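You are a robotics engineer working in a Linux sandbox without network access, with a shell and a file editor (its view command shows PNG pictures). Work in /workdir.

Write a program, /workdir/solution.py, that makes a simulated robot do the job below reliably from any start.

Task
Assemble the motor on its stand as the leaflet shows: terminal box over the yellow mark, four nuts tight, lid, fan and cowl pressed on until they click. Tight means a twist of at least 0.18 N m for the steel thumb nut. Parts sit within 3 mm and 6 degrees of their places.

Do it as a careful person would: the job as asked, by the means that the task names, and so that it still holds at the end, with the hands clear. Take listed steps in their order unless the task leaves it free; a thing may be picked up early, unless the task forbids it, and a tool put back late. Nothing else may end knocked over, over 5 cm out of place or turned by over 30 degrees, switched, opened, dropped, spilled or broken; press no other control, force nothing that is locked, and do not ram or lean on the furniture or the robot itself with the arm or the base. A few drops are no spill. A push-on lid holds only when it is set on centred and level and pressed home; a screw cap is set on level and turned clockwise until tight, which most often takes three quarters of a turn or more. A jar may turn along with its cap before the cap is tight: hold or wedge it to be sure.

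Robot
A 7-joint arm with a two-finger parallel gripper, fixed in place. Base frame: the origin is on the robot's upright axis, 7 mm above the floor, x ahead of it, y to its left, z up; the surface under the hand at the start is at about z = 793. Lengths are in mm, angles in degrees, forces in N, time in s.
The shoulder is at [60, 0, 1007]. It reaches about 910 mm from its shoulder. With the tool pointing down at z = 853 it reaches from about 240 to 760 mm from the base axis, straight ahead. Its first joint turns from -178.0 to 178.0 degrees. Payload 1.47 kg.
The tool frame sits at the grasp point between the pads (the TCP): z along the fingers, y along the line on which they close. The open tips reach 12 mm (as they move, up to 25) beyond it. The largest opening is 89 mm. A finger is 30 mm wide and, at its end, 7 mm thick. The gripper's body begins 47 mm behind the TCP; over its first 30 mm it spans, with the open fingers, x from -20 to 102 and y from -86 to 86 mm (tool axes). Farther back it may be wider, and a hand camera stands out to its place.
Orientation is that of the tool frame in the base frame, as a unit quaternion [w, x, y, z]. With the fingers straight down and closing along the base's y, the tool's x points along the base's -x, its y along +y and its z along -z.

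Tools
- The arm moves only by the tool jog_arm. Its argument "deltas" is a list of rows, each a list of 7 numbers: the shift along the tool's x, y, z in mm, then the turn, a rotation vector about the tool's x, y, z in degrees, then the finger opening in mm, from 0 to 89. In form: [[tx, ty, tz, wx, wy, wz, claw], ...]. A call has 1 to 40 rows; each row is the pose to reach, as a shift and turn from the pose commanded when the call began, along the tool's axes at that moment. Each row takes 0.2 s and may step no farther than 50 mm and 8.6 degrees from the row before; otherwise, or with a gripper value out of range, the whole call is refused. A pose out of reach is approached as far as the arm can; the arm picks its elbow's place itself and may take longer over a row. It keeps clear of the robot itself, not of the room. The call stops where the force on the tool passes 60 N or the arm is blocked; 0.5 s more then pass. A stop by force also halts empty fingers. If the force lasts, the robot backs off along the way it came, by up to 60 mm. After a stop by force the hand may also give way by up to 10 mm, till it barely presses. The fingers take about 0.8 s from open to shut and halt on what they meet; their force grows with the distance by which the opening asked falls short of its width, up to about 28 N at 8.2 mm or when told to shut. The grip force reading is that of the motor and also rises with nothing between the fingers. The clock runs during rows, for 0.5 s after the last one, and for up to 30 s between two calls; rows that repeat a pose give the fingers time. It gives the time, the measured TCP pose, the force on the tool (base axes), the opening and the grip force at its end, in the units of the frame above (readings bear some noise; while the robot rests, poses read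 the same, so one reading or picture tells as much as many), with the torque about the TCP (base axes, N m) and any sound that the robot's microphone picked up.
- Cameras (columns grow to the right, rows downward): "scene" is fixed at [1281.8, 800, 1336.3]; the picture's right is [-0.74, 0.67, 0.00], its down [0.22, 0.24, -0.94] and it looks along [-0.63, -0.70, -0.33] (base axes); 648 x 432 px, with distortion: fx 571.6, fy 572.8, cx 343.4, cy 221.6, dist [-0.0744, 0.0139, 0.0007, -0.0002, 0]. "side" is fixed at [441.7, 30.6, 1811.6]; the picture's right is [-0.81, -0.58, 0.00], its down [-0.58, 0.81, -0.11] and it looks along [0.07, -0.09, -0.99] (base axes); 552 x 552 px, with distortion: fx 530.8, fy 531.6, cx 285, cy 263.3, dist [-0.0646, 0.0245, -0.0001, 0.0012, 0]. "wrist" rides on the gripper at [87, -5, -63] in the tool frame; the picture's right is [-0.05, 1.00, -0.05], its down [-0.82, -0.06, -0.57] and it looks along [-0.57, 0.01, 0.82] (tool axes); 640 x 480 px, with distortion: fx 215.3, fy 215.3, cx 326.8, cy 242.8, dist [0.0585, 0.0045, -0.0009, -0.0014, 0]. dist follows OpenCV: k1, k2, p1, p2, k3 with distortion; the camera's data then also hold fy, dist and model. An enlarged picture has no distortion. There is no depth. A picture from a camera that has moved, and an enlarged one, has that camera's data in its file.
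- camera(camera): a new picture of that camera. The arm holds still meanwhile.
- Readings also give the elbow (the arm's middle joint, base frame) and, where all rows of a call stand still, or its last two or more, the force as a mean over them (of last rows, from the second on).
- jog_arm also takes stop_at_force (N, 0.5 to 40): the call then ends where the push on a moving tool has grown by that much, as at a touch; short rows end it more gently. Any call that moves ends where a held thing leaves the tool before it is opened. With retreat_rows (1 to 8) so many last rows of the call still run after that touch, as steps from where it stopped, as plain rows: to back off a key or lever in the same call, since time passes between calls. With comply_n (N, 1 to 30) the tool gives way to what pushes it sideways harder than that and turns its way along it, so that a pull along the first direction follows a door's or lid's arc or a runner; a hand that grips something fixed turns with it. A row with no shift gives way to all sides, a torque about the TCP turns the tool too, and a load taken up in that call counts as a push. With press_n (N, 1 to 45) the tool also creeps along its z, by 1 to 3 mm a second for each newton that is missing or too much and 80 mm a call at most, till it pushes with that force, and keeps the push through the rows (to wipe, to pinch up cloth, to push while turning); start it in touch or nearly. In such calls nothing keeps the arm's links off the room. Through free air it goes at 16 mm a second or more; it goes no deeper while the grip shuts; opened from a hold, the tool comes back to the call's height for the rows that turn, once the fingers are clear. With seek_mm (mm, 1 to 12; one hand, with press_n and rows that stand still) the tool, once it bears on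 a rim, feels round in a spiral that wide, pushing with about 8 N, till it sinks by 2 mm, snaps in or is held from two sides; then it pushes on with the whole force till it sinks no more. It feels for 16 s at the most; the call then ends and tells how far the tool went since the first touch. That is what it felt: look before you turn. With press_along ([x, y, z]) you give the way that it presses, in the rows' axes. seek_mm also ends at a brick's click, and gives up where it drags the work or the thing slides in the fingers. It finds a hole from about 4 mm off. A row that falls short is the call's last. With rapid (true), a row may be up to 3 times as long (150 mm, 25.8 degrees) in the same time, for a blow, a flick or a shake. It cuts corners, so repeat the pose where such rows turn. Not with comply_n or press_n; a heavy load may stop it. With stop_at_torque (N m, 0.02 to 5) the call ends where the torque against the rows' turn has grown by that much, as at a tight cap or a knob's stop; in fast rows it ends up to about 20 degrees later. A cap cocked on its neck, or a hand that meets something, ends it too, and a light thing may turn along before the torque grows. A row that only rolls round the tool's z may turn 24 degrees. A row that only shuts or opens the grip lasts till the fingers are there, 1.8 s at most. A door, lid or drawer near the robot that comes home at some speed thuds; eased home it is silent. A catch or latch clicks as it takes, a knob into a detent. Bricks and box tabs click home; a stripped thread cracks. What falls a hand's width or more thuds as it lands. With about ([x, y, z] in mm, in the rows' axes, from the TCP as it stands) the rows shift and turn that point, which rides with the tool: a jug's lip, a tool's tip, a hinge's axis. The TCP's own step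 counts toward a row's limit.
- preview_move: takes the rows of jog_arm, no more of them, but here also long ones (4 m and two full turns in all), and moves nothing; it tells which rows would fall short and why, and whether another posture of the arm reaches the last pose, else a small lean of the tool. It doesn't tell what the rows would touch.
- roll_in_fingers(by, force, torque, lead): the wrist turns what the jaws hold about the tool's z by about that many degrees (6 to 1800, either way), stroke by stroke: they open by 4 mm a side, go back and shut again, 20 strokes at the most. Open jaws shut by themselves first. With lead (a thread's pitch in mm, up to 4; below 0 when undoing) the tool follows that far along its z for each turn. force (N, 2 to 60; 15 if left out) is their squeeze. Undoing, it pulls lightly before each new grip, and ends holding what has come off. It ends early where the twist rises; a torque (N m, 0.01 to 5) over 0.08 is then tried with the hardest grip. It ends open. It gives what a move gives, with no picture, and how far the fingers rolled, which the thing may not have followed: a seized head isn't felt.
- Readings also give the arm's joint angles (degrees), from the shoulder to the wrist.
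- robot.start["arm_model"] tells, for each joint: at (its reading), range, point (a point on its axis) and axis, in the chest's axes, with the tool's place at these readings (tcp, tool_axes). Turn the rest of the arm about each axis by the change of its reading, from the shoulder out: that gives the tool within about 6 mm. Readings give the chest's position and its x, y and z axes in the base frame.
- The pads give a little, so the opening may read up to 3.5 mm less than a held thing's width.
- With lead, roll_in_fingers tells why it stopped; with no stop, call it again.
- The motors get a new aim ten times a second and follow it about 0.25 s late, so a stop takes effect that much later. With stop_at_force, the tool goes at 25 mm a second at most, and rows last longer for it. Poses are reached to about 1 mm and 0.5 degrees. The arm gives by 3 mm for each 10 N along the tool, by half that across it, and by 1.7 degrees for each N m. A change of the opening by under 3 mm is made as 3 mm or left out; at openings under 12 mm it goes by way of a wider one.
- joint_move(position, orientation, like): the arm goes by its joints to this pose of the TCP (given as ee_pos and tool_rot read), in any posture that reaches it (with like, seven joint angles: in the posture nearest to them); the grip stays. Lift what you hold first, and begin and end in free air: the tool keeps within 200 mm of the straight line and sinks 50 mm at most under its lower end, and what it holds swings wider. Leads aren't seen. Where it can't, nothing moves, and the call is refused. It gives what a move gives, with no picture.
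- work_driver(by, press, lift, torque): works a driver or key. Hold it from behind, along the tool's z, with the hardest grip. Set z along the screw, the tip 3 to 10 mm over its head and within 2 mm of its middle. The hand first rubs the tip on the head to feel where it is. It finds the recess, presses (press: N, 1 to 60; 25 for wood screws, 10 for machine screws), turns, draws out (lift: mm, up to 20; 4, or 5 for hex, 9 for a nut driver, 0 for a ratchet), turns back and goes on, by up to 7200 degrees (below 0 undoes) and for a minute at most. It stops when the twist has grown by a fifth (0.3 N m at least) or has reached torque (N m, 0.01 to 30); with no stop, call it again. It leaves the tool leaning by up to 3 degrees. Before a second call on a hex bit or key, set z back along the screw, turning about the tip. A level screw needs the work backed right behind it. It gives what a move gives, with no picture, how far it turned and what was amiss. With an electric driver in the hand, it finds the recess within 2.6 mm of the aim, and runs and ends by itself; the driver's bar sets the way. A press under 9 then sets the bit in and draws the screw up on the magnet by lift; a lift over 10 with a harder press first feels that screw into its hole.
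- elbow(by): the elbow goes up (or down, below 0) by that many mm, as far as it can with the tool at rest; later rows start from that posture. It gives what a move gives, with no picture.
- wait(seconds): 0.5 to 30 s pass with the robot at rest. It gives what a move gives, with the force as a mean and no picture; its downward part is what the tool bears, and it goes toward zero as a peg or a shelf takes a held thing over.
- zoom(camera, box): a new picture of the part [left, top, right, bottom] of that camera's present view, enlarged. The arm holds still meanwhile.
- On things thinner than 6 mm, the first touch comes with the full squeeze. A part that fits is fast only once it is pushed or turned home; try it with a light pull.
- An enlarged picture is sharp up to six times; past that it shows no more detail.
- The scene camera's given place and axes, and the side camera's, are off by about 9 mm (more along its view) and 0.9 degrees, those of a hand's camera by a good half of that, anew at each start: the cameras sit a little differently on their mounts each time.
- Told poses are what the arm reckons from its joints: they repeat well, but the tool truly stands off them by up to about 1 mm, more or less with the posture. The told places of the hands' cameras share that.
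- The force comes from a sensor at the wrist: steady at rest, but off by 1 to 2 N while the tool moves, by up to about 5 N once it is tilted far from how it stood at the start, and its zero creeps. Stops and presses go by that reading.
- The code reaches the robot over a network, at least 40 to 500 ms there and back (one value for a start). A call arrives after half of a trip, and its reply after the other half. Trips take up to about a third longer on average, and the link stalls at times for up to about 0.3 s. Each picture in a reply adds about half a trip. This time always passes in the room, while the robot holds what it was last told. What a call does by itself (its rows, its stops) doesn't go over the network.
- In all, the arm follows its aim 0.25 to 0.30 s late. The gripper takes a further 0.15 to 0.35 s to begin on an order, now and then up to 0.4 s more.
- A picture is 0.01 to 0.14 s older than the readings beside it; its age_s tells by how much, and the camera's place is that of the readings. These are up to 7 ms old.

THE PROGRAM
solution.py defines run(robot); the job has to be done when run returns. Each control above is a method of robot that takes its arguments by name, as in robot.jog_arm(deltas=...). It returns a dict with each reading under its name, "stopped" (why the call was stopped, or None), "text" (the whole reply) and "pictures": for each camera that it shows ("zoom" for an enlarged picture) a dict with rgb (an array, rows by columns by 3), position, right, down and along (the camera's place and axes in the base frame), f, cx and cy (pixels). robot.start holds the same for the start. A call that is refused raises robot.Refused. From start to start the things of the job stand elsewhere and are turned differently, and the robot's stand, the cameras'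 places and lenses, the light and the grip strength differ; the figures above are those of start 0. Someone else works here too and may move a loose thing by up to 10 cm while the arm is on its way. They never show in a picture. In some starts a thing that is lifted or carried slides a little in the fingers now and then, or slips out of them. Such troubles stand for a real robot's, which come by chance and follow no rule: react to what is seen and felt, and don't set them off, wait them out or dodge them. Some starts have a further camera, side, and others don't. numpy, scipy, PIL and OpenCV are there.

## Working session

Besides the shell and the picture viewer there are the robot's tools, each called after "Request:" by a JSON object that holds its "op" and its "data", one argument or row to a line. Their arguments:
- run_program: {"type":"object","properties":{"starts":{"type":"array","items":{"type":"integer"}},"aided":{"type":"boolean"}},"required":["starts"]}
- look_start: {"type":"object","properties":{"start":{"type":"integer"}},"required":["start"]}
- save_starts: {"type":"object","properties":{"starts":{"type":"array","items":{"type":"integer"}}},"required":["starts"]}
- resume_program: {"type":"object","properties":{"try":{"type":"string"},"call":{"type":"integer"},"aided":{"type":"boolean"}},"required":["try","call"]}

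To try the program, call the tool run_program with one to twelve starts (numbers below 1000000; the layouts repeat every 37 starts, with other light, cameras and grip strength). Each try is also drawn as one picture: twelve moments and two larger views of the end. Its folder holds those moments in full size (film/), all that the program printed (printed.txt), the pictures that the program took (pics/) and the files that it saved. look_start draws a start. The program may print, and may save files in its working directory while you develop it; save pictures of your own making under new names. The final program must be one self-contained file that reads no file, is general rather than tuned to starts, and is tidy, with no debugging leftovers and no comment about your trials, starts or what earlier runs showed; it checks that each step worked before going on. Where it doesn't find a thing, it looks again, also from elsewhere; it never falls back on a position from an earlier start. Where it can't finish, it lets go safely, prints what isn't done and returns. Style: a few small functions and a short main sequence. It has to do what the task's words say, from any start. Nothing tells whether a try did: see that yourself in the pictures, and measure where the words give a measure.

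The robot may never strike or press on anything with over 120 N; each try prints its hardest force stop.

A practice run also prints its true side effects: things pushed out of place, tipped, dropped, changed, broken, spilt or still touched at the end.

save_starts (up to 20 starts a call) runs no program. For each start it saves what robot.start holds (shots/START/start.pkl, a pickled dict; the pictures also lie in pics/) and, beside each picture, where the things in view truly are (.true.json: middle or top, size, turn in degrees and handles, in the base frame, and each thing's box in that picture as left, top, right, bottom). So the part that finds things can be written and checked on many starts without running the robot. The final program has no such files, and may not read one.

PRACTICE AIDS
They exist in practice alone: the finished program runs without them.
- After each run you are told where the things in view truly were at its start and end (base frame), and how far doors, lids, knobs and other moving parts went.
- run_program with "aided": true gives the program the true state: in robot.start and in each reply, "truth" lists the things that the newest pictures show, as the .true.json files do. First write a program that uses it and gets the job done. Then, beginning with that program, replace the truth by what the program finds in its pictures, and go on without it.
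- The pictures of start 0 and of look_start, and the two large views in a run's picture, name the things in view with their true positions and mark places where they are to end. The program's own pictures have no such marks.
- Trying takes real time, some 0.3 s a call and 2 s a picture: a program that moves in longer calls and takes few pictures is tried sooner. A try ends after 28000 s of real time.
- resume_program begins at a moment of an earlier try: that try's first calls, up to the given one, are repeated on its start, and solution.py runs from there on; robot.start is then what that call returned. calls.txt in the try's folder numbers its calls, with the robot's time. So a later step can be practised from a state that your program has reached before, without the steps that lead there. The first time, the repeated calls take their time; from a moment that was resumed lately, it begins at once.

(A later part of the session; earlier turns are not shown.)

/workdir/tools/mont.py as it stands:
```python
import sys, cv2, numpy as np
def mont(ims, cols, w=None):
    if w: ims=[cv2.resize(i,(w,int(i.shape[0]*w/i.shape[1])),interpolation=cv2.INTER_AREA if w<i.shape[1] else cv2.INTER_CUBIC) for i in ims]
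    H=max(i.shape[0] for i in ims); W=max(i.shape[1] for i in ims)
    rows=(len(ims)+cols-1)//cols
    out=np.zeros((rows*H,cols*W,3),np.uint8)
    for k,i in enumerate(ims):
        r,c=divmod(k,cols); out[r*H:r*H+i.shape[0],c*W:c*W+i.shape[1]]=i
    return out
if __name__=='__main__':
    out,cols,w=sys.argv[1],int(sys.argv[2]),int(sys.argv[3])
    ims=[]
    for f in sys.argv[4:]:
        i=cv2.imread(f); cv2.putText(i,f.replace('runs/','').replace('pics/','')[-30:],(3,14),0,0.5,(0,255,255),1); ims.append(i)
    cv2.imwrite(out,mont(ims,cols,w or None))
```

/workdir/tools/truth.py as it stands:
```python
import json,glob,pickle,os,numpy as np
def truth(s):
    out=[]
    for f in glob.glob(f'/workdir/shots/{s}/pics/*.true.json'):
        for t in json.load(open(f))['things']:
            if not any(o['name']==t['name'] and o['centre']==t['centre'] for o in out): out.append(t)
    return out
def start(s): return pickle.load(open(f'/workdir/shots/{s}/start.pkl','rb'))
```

Request:
{"op": "run_program", "data": {
  "starts": [100,101,102,103,104,105,106,107,108,109,110,111],
  "aided": false
}}

```text
start 100: the program ran to its end; ended at 1530 s after 708 calls; force stops 0; side effects: none; picture: runs/050_start100/film.png
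truly, at the start (base frame, mm): ball bearing middle [108.0, 545.0, 799.0], turned 82.0 degrees; ball bearing middle [165.0, 367.0, 799.0], turned -6.0 degrees; stator middle [-16.0, 533.0, 835.0], turned 1.0 degrees; rotor middle [98.0, 474.0, 813.0], turned 45.0 degrees; end shield middle [327.0, 313.0, 804.0], turned -41.0 degrees; terminal board middle [86.0, 379.0, 806.0], turned 107.0 degrees; steel thumb nut middle [129.0, 587.0, 803.0], turned -64.0 degrees; steel thumb nut middle [145.0, 407.0, 803.0], turned 131.0 degrees; steel thumb nut middle [55.0, 649.0, 803.0], turned 25.0 degrees; steel thumb nut middle [350.0, 231.0, 803.0], turned 104.0 degrees; terminal box lid middle [425.0, 355.0, 808.0], turned -157.0 degrees; cooling fan middle [252.0, 227.0, 807.0], turned -16.0 degrees; fan cowl middle [513.0, 429.0, 815.0], turned -167.0 degrees; motor stand middle [295.0, 491.0, 867.0], turned -92.0 degrees
truly, at the end (base frame, mm): ball bearing middle [295.0, 490.0, 850.0], turned 92.0 degrees; ball bearing middle [295.0, 490.0, 915.0], turned 0.0 degrees; stator middle [279.0, 491.0, 883.0], turned -93.0 degrees; rotor middle [295.0, 490.0, 886.0], turned 169.0 degrees; end shield middle [295.0, 491.0, 925.0], turned -2.0 degrees; terminal board middle [242.0, 493.0, 900.0], turned 87.0 degrees; steel thumb nut middle [260.0, 529.0, 937.0], turned 76.0 degrees; steel thumb nut middle [334.0, 526.0, 937.0], turned -112.0 degrees; steel thumb nut middle [331.0, 452.0, 937.0], turned 99.0 degrees; steel thumb nut middle [257.0, 455.0, 937.0], turned -81.0 degrees; terminal box lid middle [242.0, 493.0, 902.0], turned -93.0 degrees; cooling fan middle [295.0, 490.0, 951.0], turned 13.0 degrees; fan cowl middle [295.0, 491.0, 949.0], turned -120.0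 degrees; motor stand middle [296.0, 491.0, 867.0], turned -92.0 degrees; leaflet middle [546.0, 666.0, 928.0], turned -50.0 degrees

start 101: the program ran to its end; ended at 1862 s after 792 calls; force stops 0; side effects: none; picture: runs/050_start101/film.png
truly, at the start (base frame, mm): ball bearing middle [274.0, 531.0, 808.0], turned 85.0 degrees; ball bearing middle [360.0, 229.0, 808.0], turned 10.0 degrees; stator middle [257.0, 431.0, 843.0], turned 8.0 degrees; rotor middle [546.0, 328.0, 827.0], turned -168.0 degrees; end shield middle [576.0, 234.0, 813.0], turned -26.0 degrees; terminal board middle [348.0, 518.0, 814.0], turned -111.0 degrees; steel thumb nut middle [140.0, 438.0, 811.0], turned -30.0 degrees; steel thumb nut middle [473.0, 252.0, 811.0], turned 69.0 degrees; steel thumb nut middle [463.0, 149.0, 811.0], turned 94.0 degrees; steel thumb nut middle [504.0, 144.0, 811.0], turned -132.0 degrees; terminal box lid middle [331.0, 183.0, 816.0], turned 152.0 degrees; cooling fan middle [502.0, 87.0, 815.0], turned -101.0 degrees; fan cowl middle [658.0, 317.0, 823.0], turned -29.0 degrees; motor stand middle [409.0, 406.0, 875.0], turned -39.0 degrees; dusting brush middle [197.0, 709.0, 812.0], turned -148.0 degrees
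truly, at the end (base frame, mm): ball bearing middle [410.0, 406.0, 859.0], turned 72.0 degrees; ball bearing middle [410.0, 406.0, 924.0], turned 14.0 degrees; stator middle [399.0, 393.0, 891.0], turned -40.0 degrees; rotor middle [410.0, 406.0, 894.0], turned 42.0 degrees; end shield middle [410.0, 406.0, 934.0], turned -39.0 degrees; terminal board middle [376.0, 365.0, 908.0], turned 140.0 degrees; steel thumb nut middle [461.0, 411.0, 945.0], turned 58.0 degrees; steel thumb nut middle [358.0, 401.0, 945.0], turned -126.0 degrees; steel thumb nut middle [414.0, 354.0, 945.0], turned -102.0 degrees; steel thumb nut middle [405.0, 458.0, 945.0], turned 57.0 degrees; terminal box lid middle [376.0, 365.0, 910.0], turned -40.0 degrees; cooling fan middle [410.0, 406.0, 959.0], turned -55.0 degrees; fan cowl middle [410.0, 406.0, 957.0], turned -5.0 degrees; motor stand middle [410.0, 406.0, 875.0], turned -40.0 degrees; leaflet middle [632.0, 593.0, 936.0], turned -38.0 degrees
Setback: the terminal box lid has been moved.

start 102: the program ran to its end; ended at 1776 s after 843 calls; force stops 0; side effects: none; picture: runs/050_start102/film.png
truly, at the start (base frame, mm): ball bearing middle [414.0, 532.0, 811.0], turned 169.0 degrees; ball bearing middle [322.0, 542.0, 811.0], turned 177.0 degrees; stator middle [562.0, 557.0, 847.0], turned -32.0 degrees; rotor middle [656.0, 274.0, 825.0], turned 82.0 degrees; end shield middle [542.0, 172.0, 816.0], turned -173.0 degrees; terminal board middle [558.0, 445.0, 818.0], turned -147.0 degrees; steel thumb nut middle [322.0, 451.0, 815.0], turned -157.0 degrees; steel thumb nut middle [549.0, 75.0, 815.0], turned -127.0 degrees; steel thumb nut middle [327.0, 332.0, 815.0], turned 107.0 degrees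; steel thumb nut middle [410.0, 250.0, 815.0], turned -29.0 degrees; terminal box lid middle [414.0, 102.0, 820.0], turned -39.0 degrees; cooling fan middle [349.0, 129.0, 819.0], turned -132.0 degrees; fan cowl middle [650.0, 151.0, 827.0], turned -142.0 degrees; motor stand middle [512.0, 331.0, 879.0], turned -76.0 degrees; leaflet middle [783.0, 401.0, 940.0], turned -75.0 degrees
truly, at the end (base frame, mm): ball bearing middle [513.0, 331.0, 927.0], turned 104.0 degrees; ball bearing middle [513.0, 332.0, 862.0], turned 132.0 degrees; stator middle [497.0, 327.0, 895.0], turned -76.0 degrees; rotor middle [512.0, 332.0, 898.0], turned 114.0 degrees; end shield middle [513.0, 331.0, 937.0], turned -166.0 degrees; terminal board middle [462.0, 320.0, 912.0], turned 104.0 degrees; steel thumb nut middle [486.0, 286.0, 949.0], turned -33.0 degrees; steel thumb nut middle [557.0, 305.0, 949.0], turned 6.0 degrees; steel thumb nut middle [539.0, 376.0, 949.0], turned -126.0 degrees; steel thumb nut middle [468.0, 358.0, 949.0], turned 80.0 degrees; terminal box lid middle [461.0, 319.0, 914.0], turned -76.0 degrees; cooling fan middle [512.0, 332.0, 963.0], turned -120.0 degrees; fan cowl middle [513.0, 331.0, 961.0], turned -105.0 degrees; motor stand middle [512.0, 331.0, 879.0], turned -76.0 degrees; leaflet middle [783.0, 401.0, 940.0], turned -75.0 degrees
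Setback: the terminal board has been moved.

start 103: the program ran to its end; ended at 3005 s after 881 calls; force stops 0; side effects: mo rotor on the floor; mo nut0 on the floor; picture: runs/050_start103/film.png
truly, at the start (base frame, mm): ball bearing middle [447.0, 301.0, 806.0], turned 20.0 degrees; ball bearing middle [432.0, 607.0, 806.0], turned -21.0 degrees; stator middle [567.0, 546.0, 841.0], turned 5.0 degrees; rotor middle [728.0, 176.0, 819.0], turned -115.0 degrees; end shield middle [509.0, 82.0, 811.0], turned 162.0 degrees; terminal board middle [678.0, 402.0, 812.0], turned -15.0 degrees; steel thumb nut middle [473.0, 435.0, 809.0], turned -15.0 degrees; steel thumb nut middle [782.0, 396.0, 809.0], turned -162.0 degrees; steel thumb nut middle [640.0, 434.0, 809.0], turned -2.0 degrees; steel thumb nut middle [518.0, 404.0, 809.0], turned 1.0 degrees; terminal box lid middle [769.0, 204.0, 814.0], turned -134.0 degrees; cooling fan middle [395.0, 146.0, 813.0], turned -130.0 degrees; fan cowl middle [686.0, 66.0, 821.0], turned -119.0 degrees; motor stand middle [620.0, 266.0, 873.0], turned -66.0 degrees
truly, at the end (base frame, mm): ball bearing middle [620.0, 266.0, 857.0], turned 8.0 degrees; ball bearing middle [432.0, 607.0, 806.0], turned -21.0 degrees; stator middle [605.0, 260.0, 889.0], turned -66.0 degrees; rotor middle [225.0, 713.0, 20.0], turned -87.0 degrees; end shield middle [509.0, 82.0, 811.0], turned 162.0 degrees; terminal board middle [571.0, 245.0, 906.0], turned -66.0 degrees; steel thumb nut middle [283.0, 1090.0, 13.0], turned -97.0 degrees; steel thumb nut middle [782.0, 396.0, 809.0], turned -162.0 degrees; steel thumb nut middle [640.0, 434.0, 809.0], turned -2.0 degrees; steel thumb nut middle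 [535.0, 387.0, 809.0], turned 8.0 degrees; terminal box lid middle [572.0, 245.0, 908.0], turned -66.0 degrees; cooling fan middle [395.0, 146.0, 813.0], turned -130.0 degrees; fan cowl middle [686.0, 66.0, 821.0], turned -119.0 degrees; motor stand middle [620.0, 266.0, 873.0], turned -66.0 degrees; leaflet middle [895.0, 230.0, 934.0], turned -98.0 degrees
Setback: a part slipped out of the fingers.
Setback: no rotor is to be seen.
Setback: no rotor is to be seen.
Setback: no rotor is to be seen.
Setback: no rotor is to be seen.
Setback: no rotor is to be seen.
Setback: no rotor is to be seen.
Setback: no rotor is to be seen.
Setback: no rotor is to be seen.
Setback: no rotor is to be seen.
Stopped because no rotor is to be seen. Not done: rotor, ball bearing, end shield, thumb nut, thumb nut, thumb nut, thumb nut, tightening the nuts, cooling fan, fan cowl

start 104: the program ran to its end; ended at 1829 s after 725 calls; force stops 0; side effects: none; picture: runs/050_start104/film.png
truly, at the start (base frame, mm): ball bearing middle [591.0, -151.0, 807.0], turned -43.0 degrees; ball bearing middle [303.0, -107.0, 807.0], turned -127.0 degrees; stator middle [468.0, -148.0, 842.0], turned 131.0 degrees; rotor middle [461.0, -518.0, 821.0], turned 118.0 degrees; end shield middle [288.0, -405.0, 812.0], turned -155.0 degrees; terminal board middle [286.0, -182.0, 813.0], turned -148.0 degrees; steel thumb nut middle [539.0, 22.0, 810.0], turned -130.0 degrees; steel thumb nut middle [352.0, -60.0, 810.0], turned 63.0 degrees; steel thumb nut middle [530.0, -357.0, 810.0], turned 133.0 degrees; steel thumb nut middle [436.0, -48.0, 810.0], turned 127.0 degrees; terminal box lid middle [220.0, -248.0, 815.0], turned 58.0 degrees; cooling fan middle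 [170.0, -305.0, 814.0], turned 55.0 degrees; fan cowl middle [397.0, -589.0, 822.0], turned -45.0 degrees; motor stand middle [394.0, -274.0, 874.0], turned -111.0 degrees
truly, at the end (base frame, mm): ball bearing middle [394.0, -275.0, 858.0], turned -42.0 degrees; ball bearing middle [393.0, -275.0, 923.0], turned -134.0 degrees; stator middle [378.0, -268.0, 890.0], turned -111.0 degrees; rotor middle [394.0, -275.0, 893.0], turned -18.0 degrees; end shield middle [394.0, -274.0, 933.0], turned -111.0 degrees; terminal board middle [345.0, -256.0, 907.0], turned 69.0 degrees; steel thumb nut middle [415.0, -322.0, 944.0], turned -65.0 degrees; steel thumb nut middle [441.0, -253.0, 944.0], turned 179.0 degrees; steel thumb nut middle [346.0, -295.0, 944.0], turned -102.0 degrees; steel thumb nut middle [373.0, -227.0, 944.0], turned -109.0 degrees; terminal box lid middle [345.0, -255.0, 909.0], turned -111.0 degrees; cooling fan middle [394.0, -275.0, 958.0], turned 84.0 degrees; fan cowl middle [394.0, -274.0, 956.0], turned -10.0 degrees; motor stand middle [394.0, -274.0, 874.0], turned -111.0 degrees; leaflet middle [672.0, -486.0, 935.0], turned -132.0 degrees

start 105: the program ran to its end; ended at 1766 s after 807 calls; force stops 0; side effects: none; picture: runs/050_start105/film.png
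truly, at the start (base frame, mm): ball bearing middle [212.0, 352.0, 797.0], turned -72.0 degrees; ball bearing middle [401.0, 591.0, 797.0], turned -13.0 degrees; stator middle [362.0, 511.0, 832.0], turned -35.0 degrees; rotor middle [618.0, 349.0, 865.0], turned -87.0 degrees; end shield middle [530.0, 239.0, 802.0], turned 60.0 degrees; terminal board middle [480.0, 176.0, 803.0], turned 154.0 degrees; steel thumb nut middle [246.0, 541.0, 800.0], turned -4.0 degrees; steel thumb nut middle [127.0, 408.0, 800.0], turned -161.0 degrees; steel thumb nut middle [263.0, 426.0, 800.0], turned -91.0 degrees; steel thumb nut middle [332.0, 228.0, 800.0], turned -154.0 degrees; terminal box lid middle [601.0, 427.0, 805.0], turned -170.0 degrees; cooling fan middle [501.0, 109.0, 804.0], turned -171.0 degrees; fan cowl middle [685.0, 284.0, 812.0], turned -45.0 degrees
truly, at the end (base frame, mm): ball bearing middle [468.0, 422.0, 913.0], turned -22.0 degrees; ball bearing middle [468.0, 422.0, 848.0], turned 0.0 degrees; stator middle [462.0, 406.0, 880.0], turned -22.0 degrees; rotor middle [469.0, 422.0, 883.0], turned -164.0 degrees; end shield middle [468.0, 422.0, 923.0], turned 68.0 degrees; terminal board middle [448.0, 373.0, 897.0], turned 158.0 degrees; steel thumb nut middle [448.0, 470.0, 934.0], turned 106.0 degrees; steel thumb nut middle [516.0, 442.0, 934.0], turned -66.0 degrees; steel thumb nut middle [421.0, 401.0, 934.0], turned 45.0 degrees; steel thumb nut middle [489.0, 374.0, 934.0], turned -9.0 degrees; terminal box lid middle [449.0, 373.0, 899.0], turned -22.0 degrees; cooling fan middle [469.0, 422.0, 948.0], turned -127.0 degrees; fan cowl middle [468.0, 422.0, 946.0], turned 8.0 degrees; motor stand middle [468.0, 422.0, 864.0], turned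 -22.0 degrees; leaflet middle [684.0, 567.0, 925.0], turned -46.0 degrees
Setback: the rotor holder was not to be seen.
Setback: a part slipped out of the fingers.

start 106: the program ran to its end; ended at 2174 s after 858 calls; force stops 0; side effects: none; picture: runs/050_start106/film.png
truly, at the start (base frame, mm): ball bearing middle [358.0, 522.0, 800.0], turned -43.0 degrees; ball bearing middle [594.0, 403.0, 800.0], turned 9.0 degrees; stator middle [190.0, 523.0, 836.0], turned -162.0 degrees; rotor middle [572.0, 436.0, 814.0], turned 115.0 degrees; end shield middle [585.0, 211.0, 805.0], turned 16.0 degrees; terminal board middle [425.0, 121.0, 806.0], turned 147.0 degrees; steel thumb nut middle [529.0, 95.0, 804.0], turned -9.0 degrees; steel thumb nut middle [471.0, 553.0, 804.0], turned -157.0 degrees; steel thumb nut middle [308.0, 272.0, 804.0], turned 164.0 degrees; steel thumb nut middle [494.0, 164.0, 804.0], turned -51.0 degrees; terminal box lid middle [298.0, 416.0, 809.0], turned -85.0 degrees; cooling fan middle [266.0, 329.0, 808.0], turned -88.0 degrees; fan cowl middle [675.0, 300.0, 815.0], turned -142.0 degrees; motor stand middle [431.0, 351.0, 868.0], turned -14.0 degrees; leaflet middle [691.0, 540.0, 928.0], turned -51.0 degrees
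truly, at the end (base frame, mm): ball bearing middle [430.0, 351.0, 851.0], turned -28.0 degrees; ball bearing middle [430.0, 351.0, 916.0], turned -19.0 degrees; stator middle [427.0, 335.0, 884.0], turned -13.0 degrees; rotor middle [430.0, 351.0, 887.0], turned -160.0 degrees; end shield middle [430.0, 351.0, 926.0], turned 76.0 degrees; terminal board middle [419.0, 300.0, 900.0], turned 168.0 degrees; steel thumb nut middle [404.0, 395.0, 938.0], turned 159.0 degrees; steel thumb nut middle [457.0, 306.0, 938.0], turned -75.0 degrees; steel thumb nut middle [475.0, 377.0, 938.0], turned -113.0 degrees; steel thumb nut middle [386.0, 324.0, 938.0], turned 138.0 degrees; terminal box lid middle [418.0, 299.0, 903.0], turned -13.0 degrees; cooling fan middle [430.0, 351.0, 951.0], turned -104.0 degrees; fan cowl middle [430.0, 351.0, 950.0], turned -66.0 degrees; motor stand middle [430.0, 351.0, 868.0], turned -14.0 degrees; leaflet middle [691.0, 540.0, 928.0], turned -51.0 degrees
Setback: a part slipped out of the fingers.
Setback: the rotor has been moved.
Setback: the rotor is not on its seat.
Setback: a part slipped out of the fingers.
Setback: the fan cowl has slipped.

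start 107: the program ran to its end; ended at 1665 s after 725 calls; force stops 0; side effects: none; picture: runs/050_start107/film.png
truly, at the start (base frame, mm): ball bearing middle [390.0, 330.0, 814.0], turned 39.0 degrees; ball bearing middle [435.0, 517.0, 814.0], turned 161.0 degrees; stator middle [515.0, 411.0, 849.0], turned -39.0 degrees; rotor middle [444.0, 304.0, 828.0], turned 27.0 degrees; end shield middle [517.0, 70.0, 819.0], turned -38.0 degrees; terminal board middle [726.0, 372.0, 820.0], turned 39.0 degrees; steel thumb nut middle [424.0, 393.0, 817.0], turned 29.0 degrees; steel thumb nut middle [365.0, 47.0, 817.0], turned 12.0 degrees; steel thumb nut middle [699.0, 217.0, 817.0], turned 71.0 degrees; steel thumb nut middle [609.0, 534.0, 817.0], turned 73.0 degrees; terminal box lid middle [424.0, 86.0, 822.0], turned -115.0 degrees; cooling fan middle [652.0, -18.0, 821.0], turned 77.0 degrees; fan cowl middle [433.0, 188.0, 829.0], turned 83.0 degrees; motor stand middle [592.0, 232.0, 881.0], turned -101.0 degrees
truly, at the end (base frame, mm): ball bearing middle [592.0, 231.0, 930.0], turned 35.0 degrees; ball bearing middle [592.0, 231.0, 865.0], turned 90.0 degrees; stator middle [575.0, 234.0, 897.0], turned -101.0 degrees; rotor middle [591.0, 231.0, 900.0], turned -131.0 degrees; end shield middle [592.0, 231.0, 940.0], turned -101.0 degrees; terminal board middle [540.0, 241.0, 914.0], turned 79.0 degrees; steel thumb nut middle [548.0, 202.0, 951.0], turned 139.0 degrees; steel thumb nut middle [634.0, 260.0, 951.0], turned 150.0 degrees; steel thumb nut middle [562.0, 274.0, 951.0], turned -121.0 degrees; steel thumb nut middle [621.0, 188.0, 951.0], turned 145.0 degrees; terminal box lid middle [540.0, 241.0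, 916.0], turned -101.0 degrees; cooling fan middle [591.0, 231.0, 965.0], turned 110.0 degrees; fan cowl middle [592.0, 231.0, 963.0], turned 5.0 degrees; motor stand middle [591.0, 231.0, 881.0], turned -101.0 degrees; leaflet middle [872.0, 134.0, 942.0], turned -101.0 degrees

start 108: the program ran to its end; ended at 1695 s after 758 calls; force stops 0; side effects: none; picture: runs/050_start108/film.png
truly, at the start (base frame, mm): ball bearing middle [323.0, 342.0, 813.0], turned -68.0 degrees; ball bearing middle [517.0, 326.0, 813.0], turned -147.0 degrees; stator middle [617.0, 453.0, 848.0], turned 65.0 degrees; rotor middle [732.0, 274.0, 827.0], turned 159.0 degrees; end shield middle [570.0, 40.0, 818.0], turned -48.0 degrees; terminal board middle [490.0, 482.0, 819.0], turned -110.0 degrees; steel thumb nut middle [399.0, 167.0, 816.0], turned -102.0 degrees; steel thumb nut middle [396.0, -119.0, 816.0], turned 171.0 degrees; steel thumb nut middle [424.0, 107.0, 816.0], turned 54.0 degrees; steel thumb nut middle [404.0, 319.0, 816.0], turned -4.0 degrees; terminal box lid middle [355.0, 302.0, 821.0], turned 18.0 degrees; cooling fan middle [458.0, -64.0, 820.0], turned -105.0 degrees; fan cowl middle [660.0, -10.0, 828.0], turned 0.0 degrees; motor stand middle [538.0, 207.0, 880.0], turned -66.0 degrees
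truly, at the end (base frame, mm): ball bearing middle [538.0, 206.0, 864.0], turned -151.0 degrees; ball bearing middle [537.0, 206.0, 929.0], turned -165.0 degrees; stator middle [522.0, 200.0, 896.0], turned -67.0 degrees; rotor middle [537.0, 206.0, 899.0], turned 8.0 degrees; end shield middle [537.0, 207.0, 939.0], turned -67.0 degrees; terminal board middle [489.0, 186.0, 913.0], turned -67.0 degrees; steel thumb nut middle [586.0, 188.0, 950.0], turned -68.0 degrees; steel thumb nut middle [518.0, 158.0, 950.0], turned -9.0 degrees; steel thumb nut middle [556.0, 255.0, 950.0], turned -149.0 degrees; steel thumb nut middle [489.0, 225.0, 950.0], turned 131.0 degrees; terminal box lid middle [489.0, 186.0, 916.0], turned -67.0 degrees; cooling fan middle [537.0, 206.0, 964.0], turned -67.0 degrees; fan cowl middle [537.0, 207.0, 962.0], turned 21.0 degrees; motor stand middle [537.0, 207.0, 880.0], turned -66.0 degrees; leaflet middle [884.0, 248.0, 941.0], turned -73.0 degrees
Setback: the fingers missed the ball bearing.

start 109: the program ran to its end; ended at 1837 s after 808 calls; force stops 0; side effects: none; picture: runs/050_start109/film.png
truly, at the start (base frame, mm): ball bearing middle [584.0, 352.0, 812.0], turned 143.0 degrees; ball bearing middle [334.0, 405.0, 812.0], turned -92.0 degrees; stator middle [527.0, 478.0, 848.0], turned -33.0 degrees; rotor middle [601.0, 194.0, 826.0], turned -80.0 degrees; end shield middle [469.0, 70.0, 817.0], turned -98.0 degrees; terminal board middle [270.0, 327.0, 818.0], turned -96.0 degrees; steel thumb nut middle [367.0, 220.0, 816.0], turned -2.0 degrees; steel thumb nut middle [292.0, 233.0, 816.0], turned -162.0 degrees; steel thumb nut middle [303.0, 148.0, 816.0], turned 21.0 degrees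; steel thumb nut middle [353.0, 486.0, 816.0], turned -131.0 degrees; terminal box lid middle [355.0, -31.0, 821.0], turned -10.0 degrees; cooling fan middle [325.0, 73.0, 820.0], turned -112.0 degrees; fan cowl middle [564.0, 24.0, 827.0], turned -160.0 degrees; motor stand middle [474.0, 271.0, 880.0], turned -86.0 degrees
truly, at the end (base frame, mm): ball bearing middle [475.0, 270.0, 928.0], turned 101.0 degrees; ball bearing middle [474.0, 270.0, 863.0], turned -145.0 degrees; stator middle [458.0, 269.0, 896.0], turned -86.0 degrees; rotor middle [475.0, 270.0, 899.0], turned -24.0 degrees; end shield middle [474.0, 270.0, 938.0], turned -87.0 degrees; terminal board middle [422.0, 267.0, 912.0], turned -86.0 degrees; steel thumb nut middle [513.0, 236.0, 950.0], turned -110.0 degrees; steel thumb nut middle [440.0, 232.0, 950.0], turned -39.0 degrees; steel thumb nut middle [509.0, 310.0, 950.0], turned 107.0 degrees; steel thumb nut middle [435.0, 305.0, 950.0], turned -11.0 degrees; terminal box lid middle [422.0, 267.0, 915.0], turned -86.0 degrees; cooling fan middle [475.0, 270.0, 963.0], turned -102.0 degrees; fan cowl middle [474.0, 270.0, 962.0], turned -156.0 degrees; motor stand middle [474.0, 271.0, 880.0], turned -86.0 degrees; leaflet middle [773.0, 297.0, 940.0], turned -81.0 degrees
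Setback: the rotor has slipped.
Setback: the rotor has slipped.

start 110: the program ran to its end; ended at 2246 s after 987 calls; force stops 0; side effects: none; picture: runs/050_start110/film.png
truly, at the start (base frame, mm): ball bearing middle [536.0, -114.0, 800.0], turned 138.0 degrees; ball bearing middle [836.0, -94.0, 800.0], turned 27.0 degrees; stator middle [799.0, -27.0, 835.0], turned -83.0 degrees; rotor middle [749.0, -218.0, 814.0], turned 95.0 degrees; end shield middle [434.0, -182.0, 805.0], turned -138.0 degrees; terminal board middle [706.0, 56.0, 806.0], turned -44.0 degrees; steel thumb nut middle [493.0, -105.0, 803.0], turned 36.0 degrees; steel thumb nut middle [489.0, -262.0, 803.0], turned -169.0 degrees; steel thumb nut middle [751.0, 73.0, 803.0], turned -177.0 degrees; steel thumb nut middle [740.0, 157.0, 803.0], turned -124.0 degrees; terminal box lid middle [581.0, 44.0, 808.0], turned 99.0 degrees; cooling fan middle [385.0, -84.0, 807.0], turned 151.0 degrees; fan cowl middle [562.0, -220.0, 815.0], turned 74.0 degrees; motor stand middle [675.0, -118.0, 867.0], turned -148.0 degrees
truly, at the end (base frame, mm): ball bearing middle [675.0, -119.0, 851.0], turned -162.0 degrees; ball bearing middle [674.0, -118.0, 916.0], turned -23.0 degrees; stator middle [666.0, -105.0, 883.0], turned -148.0 degrees; rotor middle [675.0, -119.0, 886.0], turned 174.0 degrees; end shield middle [675.0, -119.0, 926.0], turned -148.0 degrees; terminal board middle [647.0, -74.0, 900.0], turned -148.0 degrees; steel thumb nut middle [624.0, -107.0, 937.0], turned -82.0 degrees; steel thumb nut middle [725.0, -130.0, 937.0], turned -84.0 degrees; steel thumb nut middle [686.0, -67.0, 937.0], turned -28.0 degrees; steel thumb nut middle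 [663.0, -169.0, 937.0], turned -33.0 degrees; terminal box lid middle [647.0, -74.0, 902.0], turned -148.0 degrees; cooling fan middle [675.0, -119.0, 951.0], turned -177.0 degrees; fan cowl middle [675.0, -119.0, 949.0], turned 124.0 degrees; motor stand middle [675.0, -118.0, 867.0], turned -148.0 degrees; leaflet middle [882.0, -388.0, 928.0], turned -148.0 degrees
Setback: a part slipped out of the fingers.
Setback: a part slipped out of the fingers.
Setback: the end shield has slipped.
Setback: a part slipped out of the fingers.
Setback: the end shield has slipped.
Setback: a part slipped out of the fingers.

start 111: the program ran to its end; ended at 2028 s after 836 calls; force stops 0; side effects: none; picture: runs/050_start111/film.png
truly, at the start (base frame, mm): ball bearing middle [615.0, -275.0, 797.0], turned -115.0 degrees; ball bearing middle [553.0, -34.0, 797.0], turned 117.0 degrees; stator middle [811.0, -61.0, 833.0], turned 94.0 degrees; rotor middle [560.0, -242.0, 828.0], turned -168.0 degrees; end shield middle [391.0, -208.0, 802.0], turned 42.0 degrees; terminal board middle [370.0, -29.0, 804.0], turned -113.0 degrees; steel thumb nut middle [629.0, 29.0, 801.0], turned -12.0 degrees; steel thumb nut middle [746.0, 35.0, 801.0], turned 55.0 degrees; steel thumb nut middle [341.0, -110.0, 801.0], turned -83.0 degrees; steel thumb nut middle [423.0, -15.0, 801.0], turned -152.0 degrees; terminal box lid middle [423.0, -105.0, 806.0], turned -68.0 degrees; cooling fan middle [529.0, 72.0, 805.0], turned 98.0 degrees; fan cowl middle [471.0, -353.0, 813.0], turned 94.0 degrees
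truly, at the end (base frame, mm): ball bearing middle [590.0, -154.0, 913.0], turned -105.0 degrees; ball bearing middle [590.0, -154.0, 848.0], turned 132.0 degrees; stator middle [573.0, -154.0, 881.0], turned -89.0 degrees; rotor middle [590.0, -154.0, 884.0], turned -175.0 degrees; end shield middle [590.0, -154.0, 923.0], turned 91.0 degrees; terminal board middle [537.0, -155.0, 898.0], turned -90.0 degrees; steel thumb nut middle [627.0, -191.0, 935.0], turned 79.0 degrees; steel thumb nut middle [553.0, -191.0, 935.0], turned -79.0 degrees; steel thumb nut middle [626.0, -117.0, 935.0], turned 75.0 degrees; steel thumb nut middle [552.0, -118.0, 935.0], turned -16.0 degrees; terminal box lid middle [537.0, -155.0, 900.0], turned -90.0 degrees; cooling fan middle [590.0, -154.0, 949.0], turned 76.0 degrees; fan cowl middle [590.0, -154.0, 947.0], turned 118.0 degrees; motor stand middle [590.0, -154.0, 865.0], turned -179.0 degrees; leaflet middle [737.0, -370.0, 926.0], turned -144.0 degrees
Setback: a part slipped out of the fingers.
Setback: a part slipped out of the fingers.
```

View /workdir/runs/050_start111/film.png

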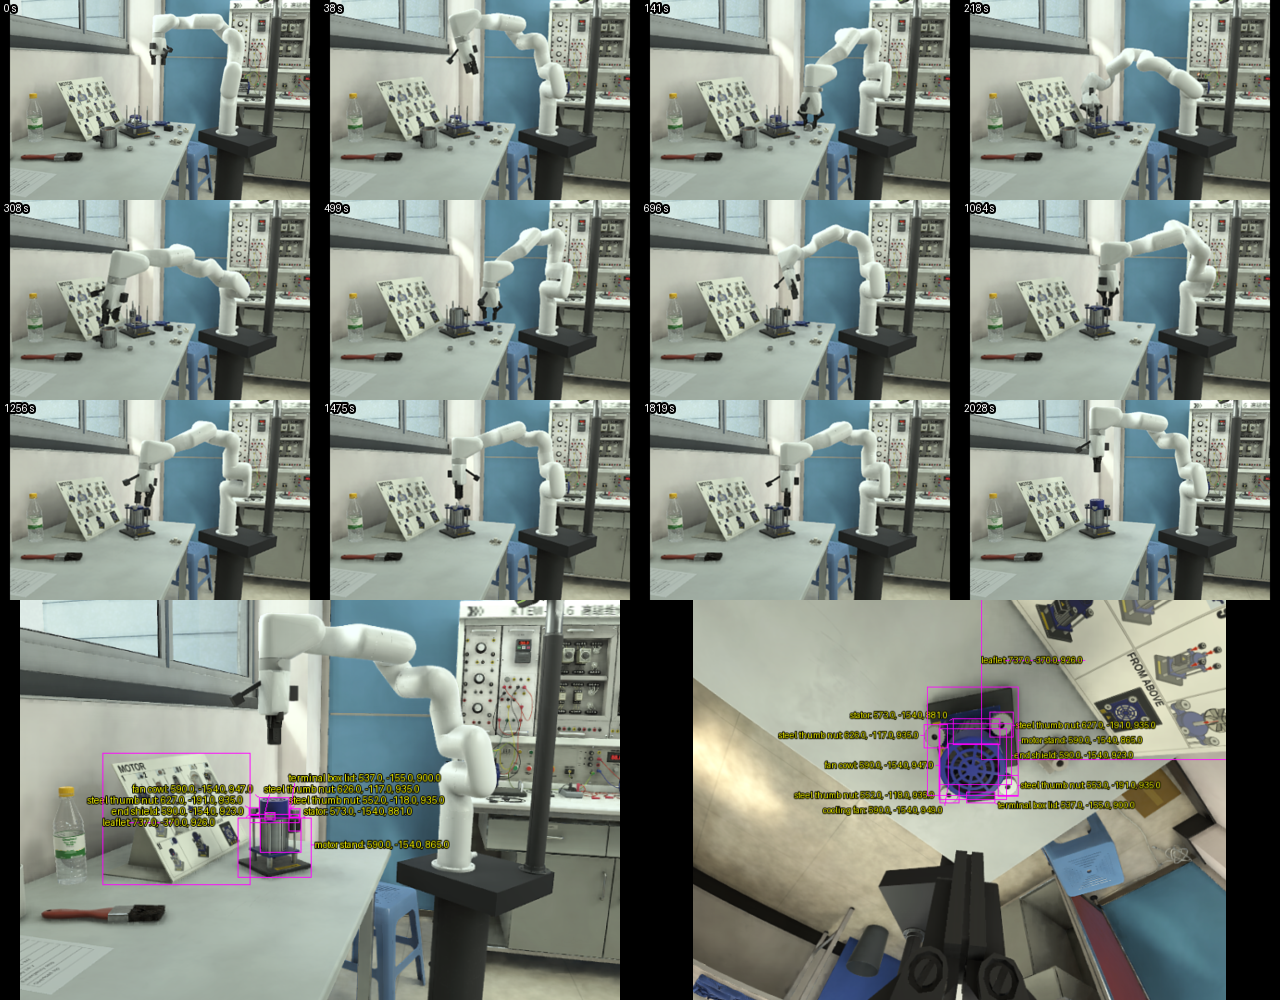

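```bash
cd /workdir; ls runs/050_start111 runs/050_start111/film; ls runs/050_start111/pics | head -30; head -20 runs/050_start111/calls.txt | cut -c1-200
```

```text
runs/050_start111:
calls.txt
film
film.png
pics
printed.txt
solution.py

runs/050_start111/film:
00_0s.png
01_38s.png
02_141s.png
03_218s.png
04_308s.png
05_499s.png
06_696s.png
07_1064s.png
08_1256s.png
09_1475s.png
10_1819s.png
11_2028s.png
000_scene.json
000_scene.png
000_side.json
000_side.png
000_wrist.json
000_wrist.png
001_wrist.json
001_wrist.png
005_zoom.json
005_zoom.png
008_zoom.json
008_zoom.png
010_zoom.json
010_zoom.png
013_zoom.json
013_zoom.png
016_zoom.json
016_zoom.png
018_zoom.json
018_zoom.png
022_zoom.json
022_zoom.png
025_zoom.json
025_zoom.png
027_zoom.json
027_zoom.png
030_zoom.json
030_zoom.png
032_zoom.json
032_zoom.png
1 0.2 s camera
2 1.7 s jog_arm
3 5.1 s joint_move
4 5.4 s zoom
5 10.3 s jog_arm
6 10.5 s zoom
7 13.2 s jog_arm
8 13.4 s zoom
9 17.6 s jog_arm
10 17.8 s zoom
11 22.7 s jog_arm
12 23.2 s zoom
13 27.3 s jog_arm
14 27.5 s zoom
15 30.4 s jog_arm
16 34.8 s jog_arm
17 35.0 s zoom
18 37.7 s jog_arm
19 38.0 s zoom
20 41.5 s jog_arm
```

```bash
cd /workdir && P=runs/050_start111/pics; python3 tools/mont.py tmp/a.jpg 3 520 $P/005_zoom.png $P/008_zoom.png $P/010_zoom.png $P/013_zoom.png $P/016_zoom.png $P/018_zoom.png; cat $P/005_zoom.json; echo; cat $P/001_wrist.json; ls tools
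```

```text
{"position": [444.4, -359.0, 1266.2], "right": [-0.6271, -0.7787, -0.0208], "down": [-0.7738, 0.6198, 0.131], "along": [-0.0891, 0.0982, -0.9912], "f": 413.4, "cx": 308.9, "cy": 319.5, "age_s": 0.102}
{"position": [229.7, -349.6, 1202.8], "right": [-0.0622, 0.997, -0.0449], "down": [0.8855, 0.076, 0.4583], "along": [0.4603, -0.0112, -0.8877], "f": 252.0, "cx": 325.5, "cy": 230.9, "fy": 252.3, "dist": [0.0015, -0.0112, 0.0008, -0.0015, 0], "model": "radial", "age_s": 0.102}build.sh
cal2.py
det1.py
det2.py
ed.py
final.py
gaps.py
ins.py
insp.py
insp1.py
lg.sh
lib.py
m_hand.py
m_hold.py
m_p2.py
m_parts.py
m_stand.py
m_stand0.py
m_stand2.py
margin.py
meas.py
mont.py
ortho.py
plan1.py
q.pkl
q2.pkl
scores.py
st.py
sv.py
tr.py
truth.py
tw.py
```

View /workdir/tmp/a.jpg

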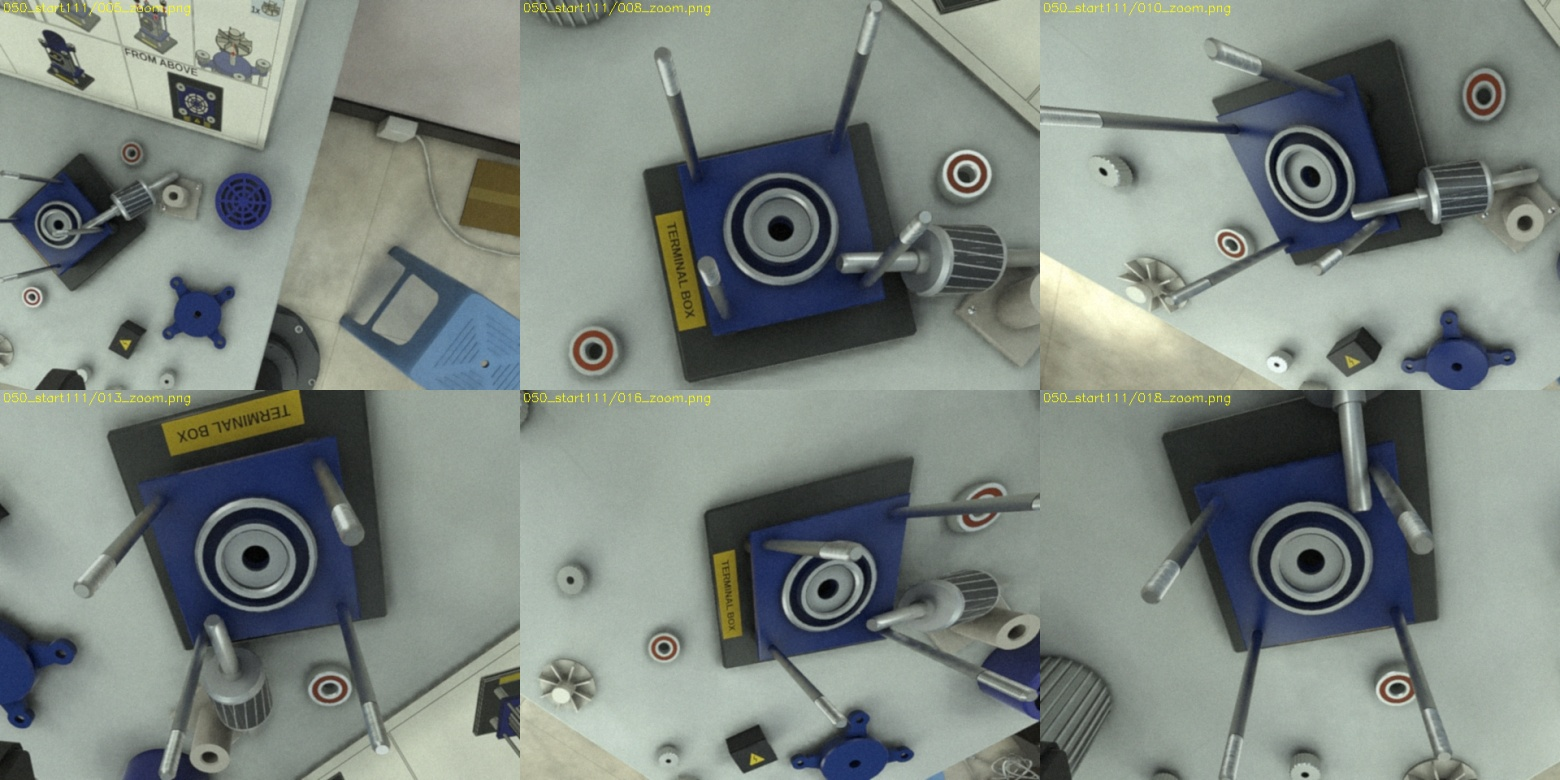

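View /workdir/runs/050_start103/film.png

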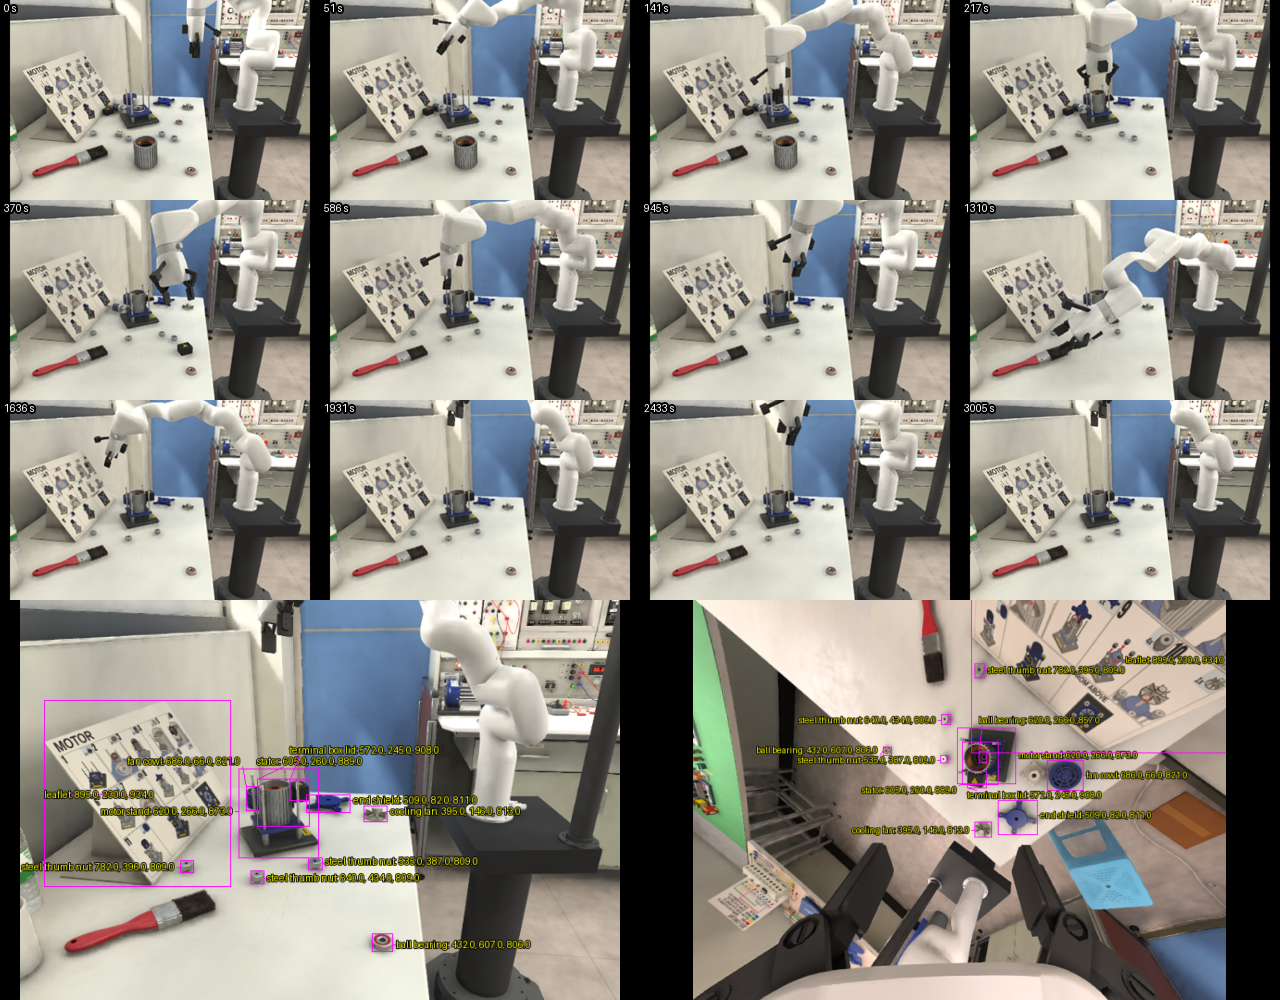

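```bash
cd /workdir && sed -n 150,215p runs/050_start103/calls.txt | tr '\n' ';'; cat tools/lib.py | head -60; cat tools/det2.py
```

```text
150 419.4 s jog_arm;151 421.5 s jog_arm;152 423.0 s jog_arm;153 424.8 s jog_arm;154 426.3 s jog_arm;155 428.4 s jog_arm;156 430.8 s jog_arm;157 432.7 s jog_arm;158 433.1 s zoom;159 436.0 s jog_arm;160 436.4 s zoom;161 438.0 s jog_arm;162 444.2 s jog_arm;163 445.9 s jog_arm;164 447.6 s jog_arm;165 449.1 s jog_arm;166 450.6 s jog_arm;167 452.6 s jog_arm;168 452.9 s zoom;169 456.8 s jog_arm;170 457.2 s zoom;171 460.3 s jog_arm;172 460.7 s zoom;173 463.4 s jog_arm;174 463.9 s zoom;175 466.6 s jog_arm;176 467.0 s zoom;177 489.2 s jog_arm;178 489.5 s zoom;179 491.2 s jog_arm;180 496.9 s jog_arm;181 498.8 s jog_arm;182 499.2 s zoom;183 502.9 s jog_arm;184 510.9 s jog_arm;185 515.9 s jog_arm;186 518.5 s jog_arm;187 520.4 s jog_arm;188 524.9 s jog_arm;189 525.3 s zoom;190 528.1 s jog_arm;191 528.5 s zoom;192 531.3 s jog_arm;193 531.7 s zoom;194 552.5 s jog_arm;195 552.8 s zoom;196 554.5 s jog_arm;197 560.3 s jog_arm;198 562.2 s jog_arm;199 562.6 s zoom;200 566.2 s jog_arm;201 572.0 s jog_arm;202 573.9 s jog_arm;203 578.3 s jog_arm;204 578.7 s zoom;205 586.2 s jog_arm;206 586.6 s zoom;207 589.3 s jog_arm;208 589.7 s zoom;209 592.5 s jog_arm;210 592.9 s zoom;211 608.0 s jog_arm;212 608.4 s zoom;213 612.5 s jog_arm;214 614.2 s joint_move;215 617.5 s jog_arm;import glob,json,sys,os
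_src=''
for f in sorted(glob.glob('/workdir/src/*.py'))+['/workdir/dev/dbg.py']:
    exec(compile(open(f).read(),f,'exec'),globals())
sys.path.insert(0,'/workdir/tools')
from truth import truth,start
from mont import mont
def loadpic(p):
    d=json.load(open(p[:-4]+'.json')); d=dict(d); d['rgb']=cv2.imread(p)[...,::-1].copy(); return d
DBG.out='/workdir/tmp'
exec(open('/workdir/tools/sv.py').read())
DBG.quiet=1
import multiprocessing as mp
cv2.setNumThreads(1)
INV={v:k for k,v in NAMES.items()}; INV[LEAFLET]='leaflet'; INV[HOLDER]='holder'
def err(t,T):
    mid=carry(t.pose,t.shape.middle+([0,-16.8,0] if t.shape is STATOR else [0,154,0] if t.shape is LEAFLET else np.zeros(3)))
    return min([norm((mid-o['centre'])[:2]) for o in T if o['name']==INV[t.shape]] or [-1])
def job(s):
    d=load(s); b=Bench(Thing(STAND,d['S'])); out='%2d '%s; t0=time.time(); T=d['T']+d['truth']+d['last']
    for sh in KIT:
        for rests in (rests_of(sh)[:1],rests_of(sh)[1:]):
            if b.missing(sh): b.find(sh,rests,d['SV'])
        if sh is ROTOR and not b.missing(sh): b.loose[-1]=right_way_round(b.loose[-1],d['SV'],b.others(b.loose[-1]))
        mine=[t for t in b.loose if t.shape is sh]; fp=max([t.score for t in DBG.found if b.has_room(t)]+[0])
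        out+='%s %d/%d e%.0f%s|'%(sh.name.split()[-1][:3],100*min([t.score for t in mine] or [0]),100*fp,max([err(t,T) for t in mine] or [0]),' MISS' if b.missing(sh) else '')
    pickle.dump([(t.shape.name,t.pose) for t in b.others()],open('/workdir/tmp/bench%d.pkl'%s,'wb'))
    return out+'%.0fs'%(time.time()-t0)
if __name__=='__main__':
    for o in mp.Pool(2).imap(job,[int(a) for a in sys.argv[1:]] or sorted(SV)): print(o,flush=True)
```

```bash
cd /workdir && P=runs/050_start103/pics; python3 tools/mont.py tmp/a.jpg 4 400 $P/170_zoom.png $P/182_zoom.png $P/189_zoom.png $P/191_zoom.png $P/195_zoom.png $P/199_zoom.png $P/204_zoom.png $P/206_zoom.png; for k in 182 195 199 204; do cat $P/${k}_zoom.json; echo; done
```

```text
[ WARN:0@0.011] global loadsave.cpp:275 findDecoder imread_('runs/050_start103/pics/170_zoom.png'): can't open/read file: check file path/integrity
[ WARN:0@0.011] global loadsave.cpp:275 findDecoder imread_('runs/050_start103/pics/182_zoom.png'): can't open/read file: check file path/integrity
[ WARN:0@0.011] global loadsave.cpp:275 findDecoder imread_('runs/050_start103/pics/189_zoom.png'): can't open/read file: check file path/integrity
[ WARN:0@0.011] global loadsave.cpp:275 findDecoder imread_('runs/050_start103/pics/191_zoom.png'): can't open/read file: check file path/integrity
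[ WARN:0@0.011] global loadsave.cpp:275 findDecoder imread_('runs/050_start103/pics/195_zoom.png'): can't open/read file: check file path/integrity
[ WARN:0@0.011] global loadsave.cpp:275 findDecoder imread_('runs/050_start103/pics/199_zoom.png'): can't open/read file: check file path/integrity
[ WARN:0@0.011] global loadsave.cpp:275 findDecoder imread_('runs/050_start103/pics/204_zoom.png'): can't open/read file: check file path/integrity
Traceback (most recent call last):
  File "/workdir/tools/mont.py", line 15, in <module>
    cv2.imwrite(out,mont(ims,cols,w or None))
                    ~~~~^^^^^^^^^^^^^^^^^^^^
  File "/workdir/tools/mont.py", line 3, in mont
    if w: ims=[cv2.resize(i,(w,int(i.shape[0]*w/i.shape[1])),interpolation=cv2.INTER_AREA if w<i.shape[1] else cv2.INTER_CUBIC) for i in ims]
                                   ^^^^^^^
AttributeError: 'NoneType' object has no attribute 'shape'
cat: runs/050_start103/pics/182_zoom.json: No such file or directory
cat: runs/050_start103/pics/195_zoom.json: No such file or directory
cat: runs/050_start103/pics/199_zoom.json: No such file or directory
cat: runs/050_start103/pics/204_zoom.json: No such file or directory
```

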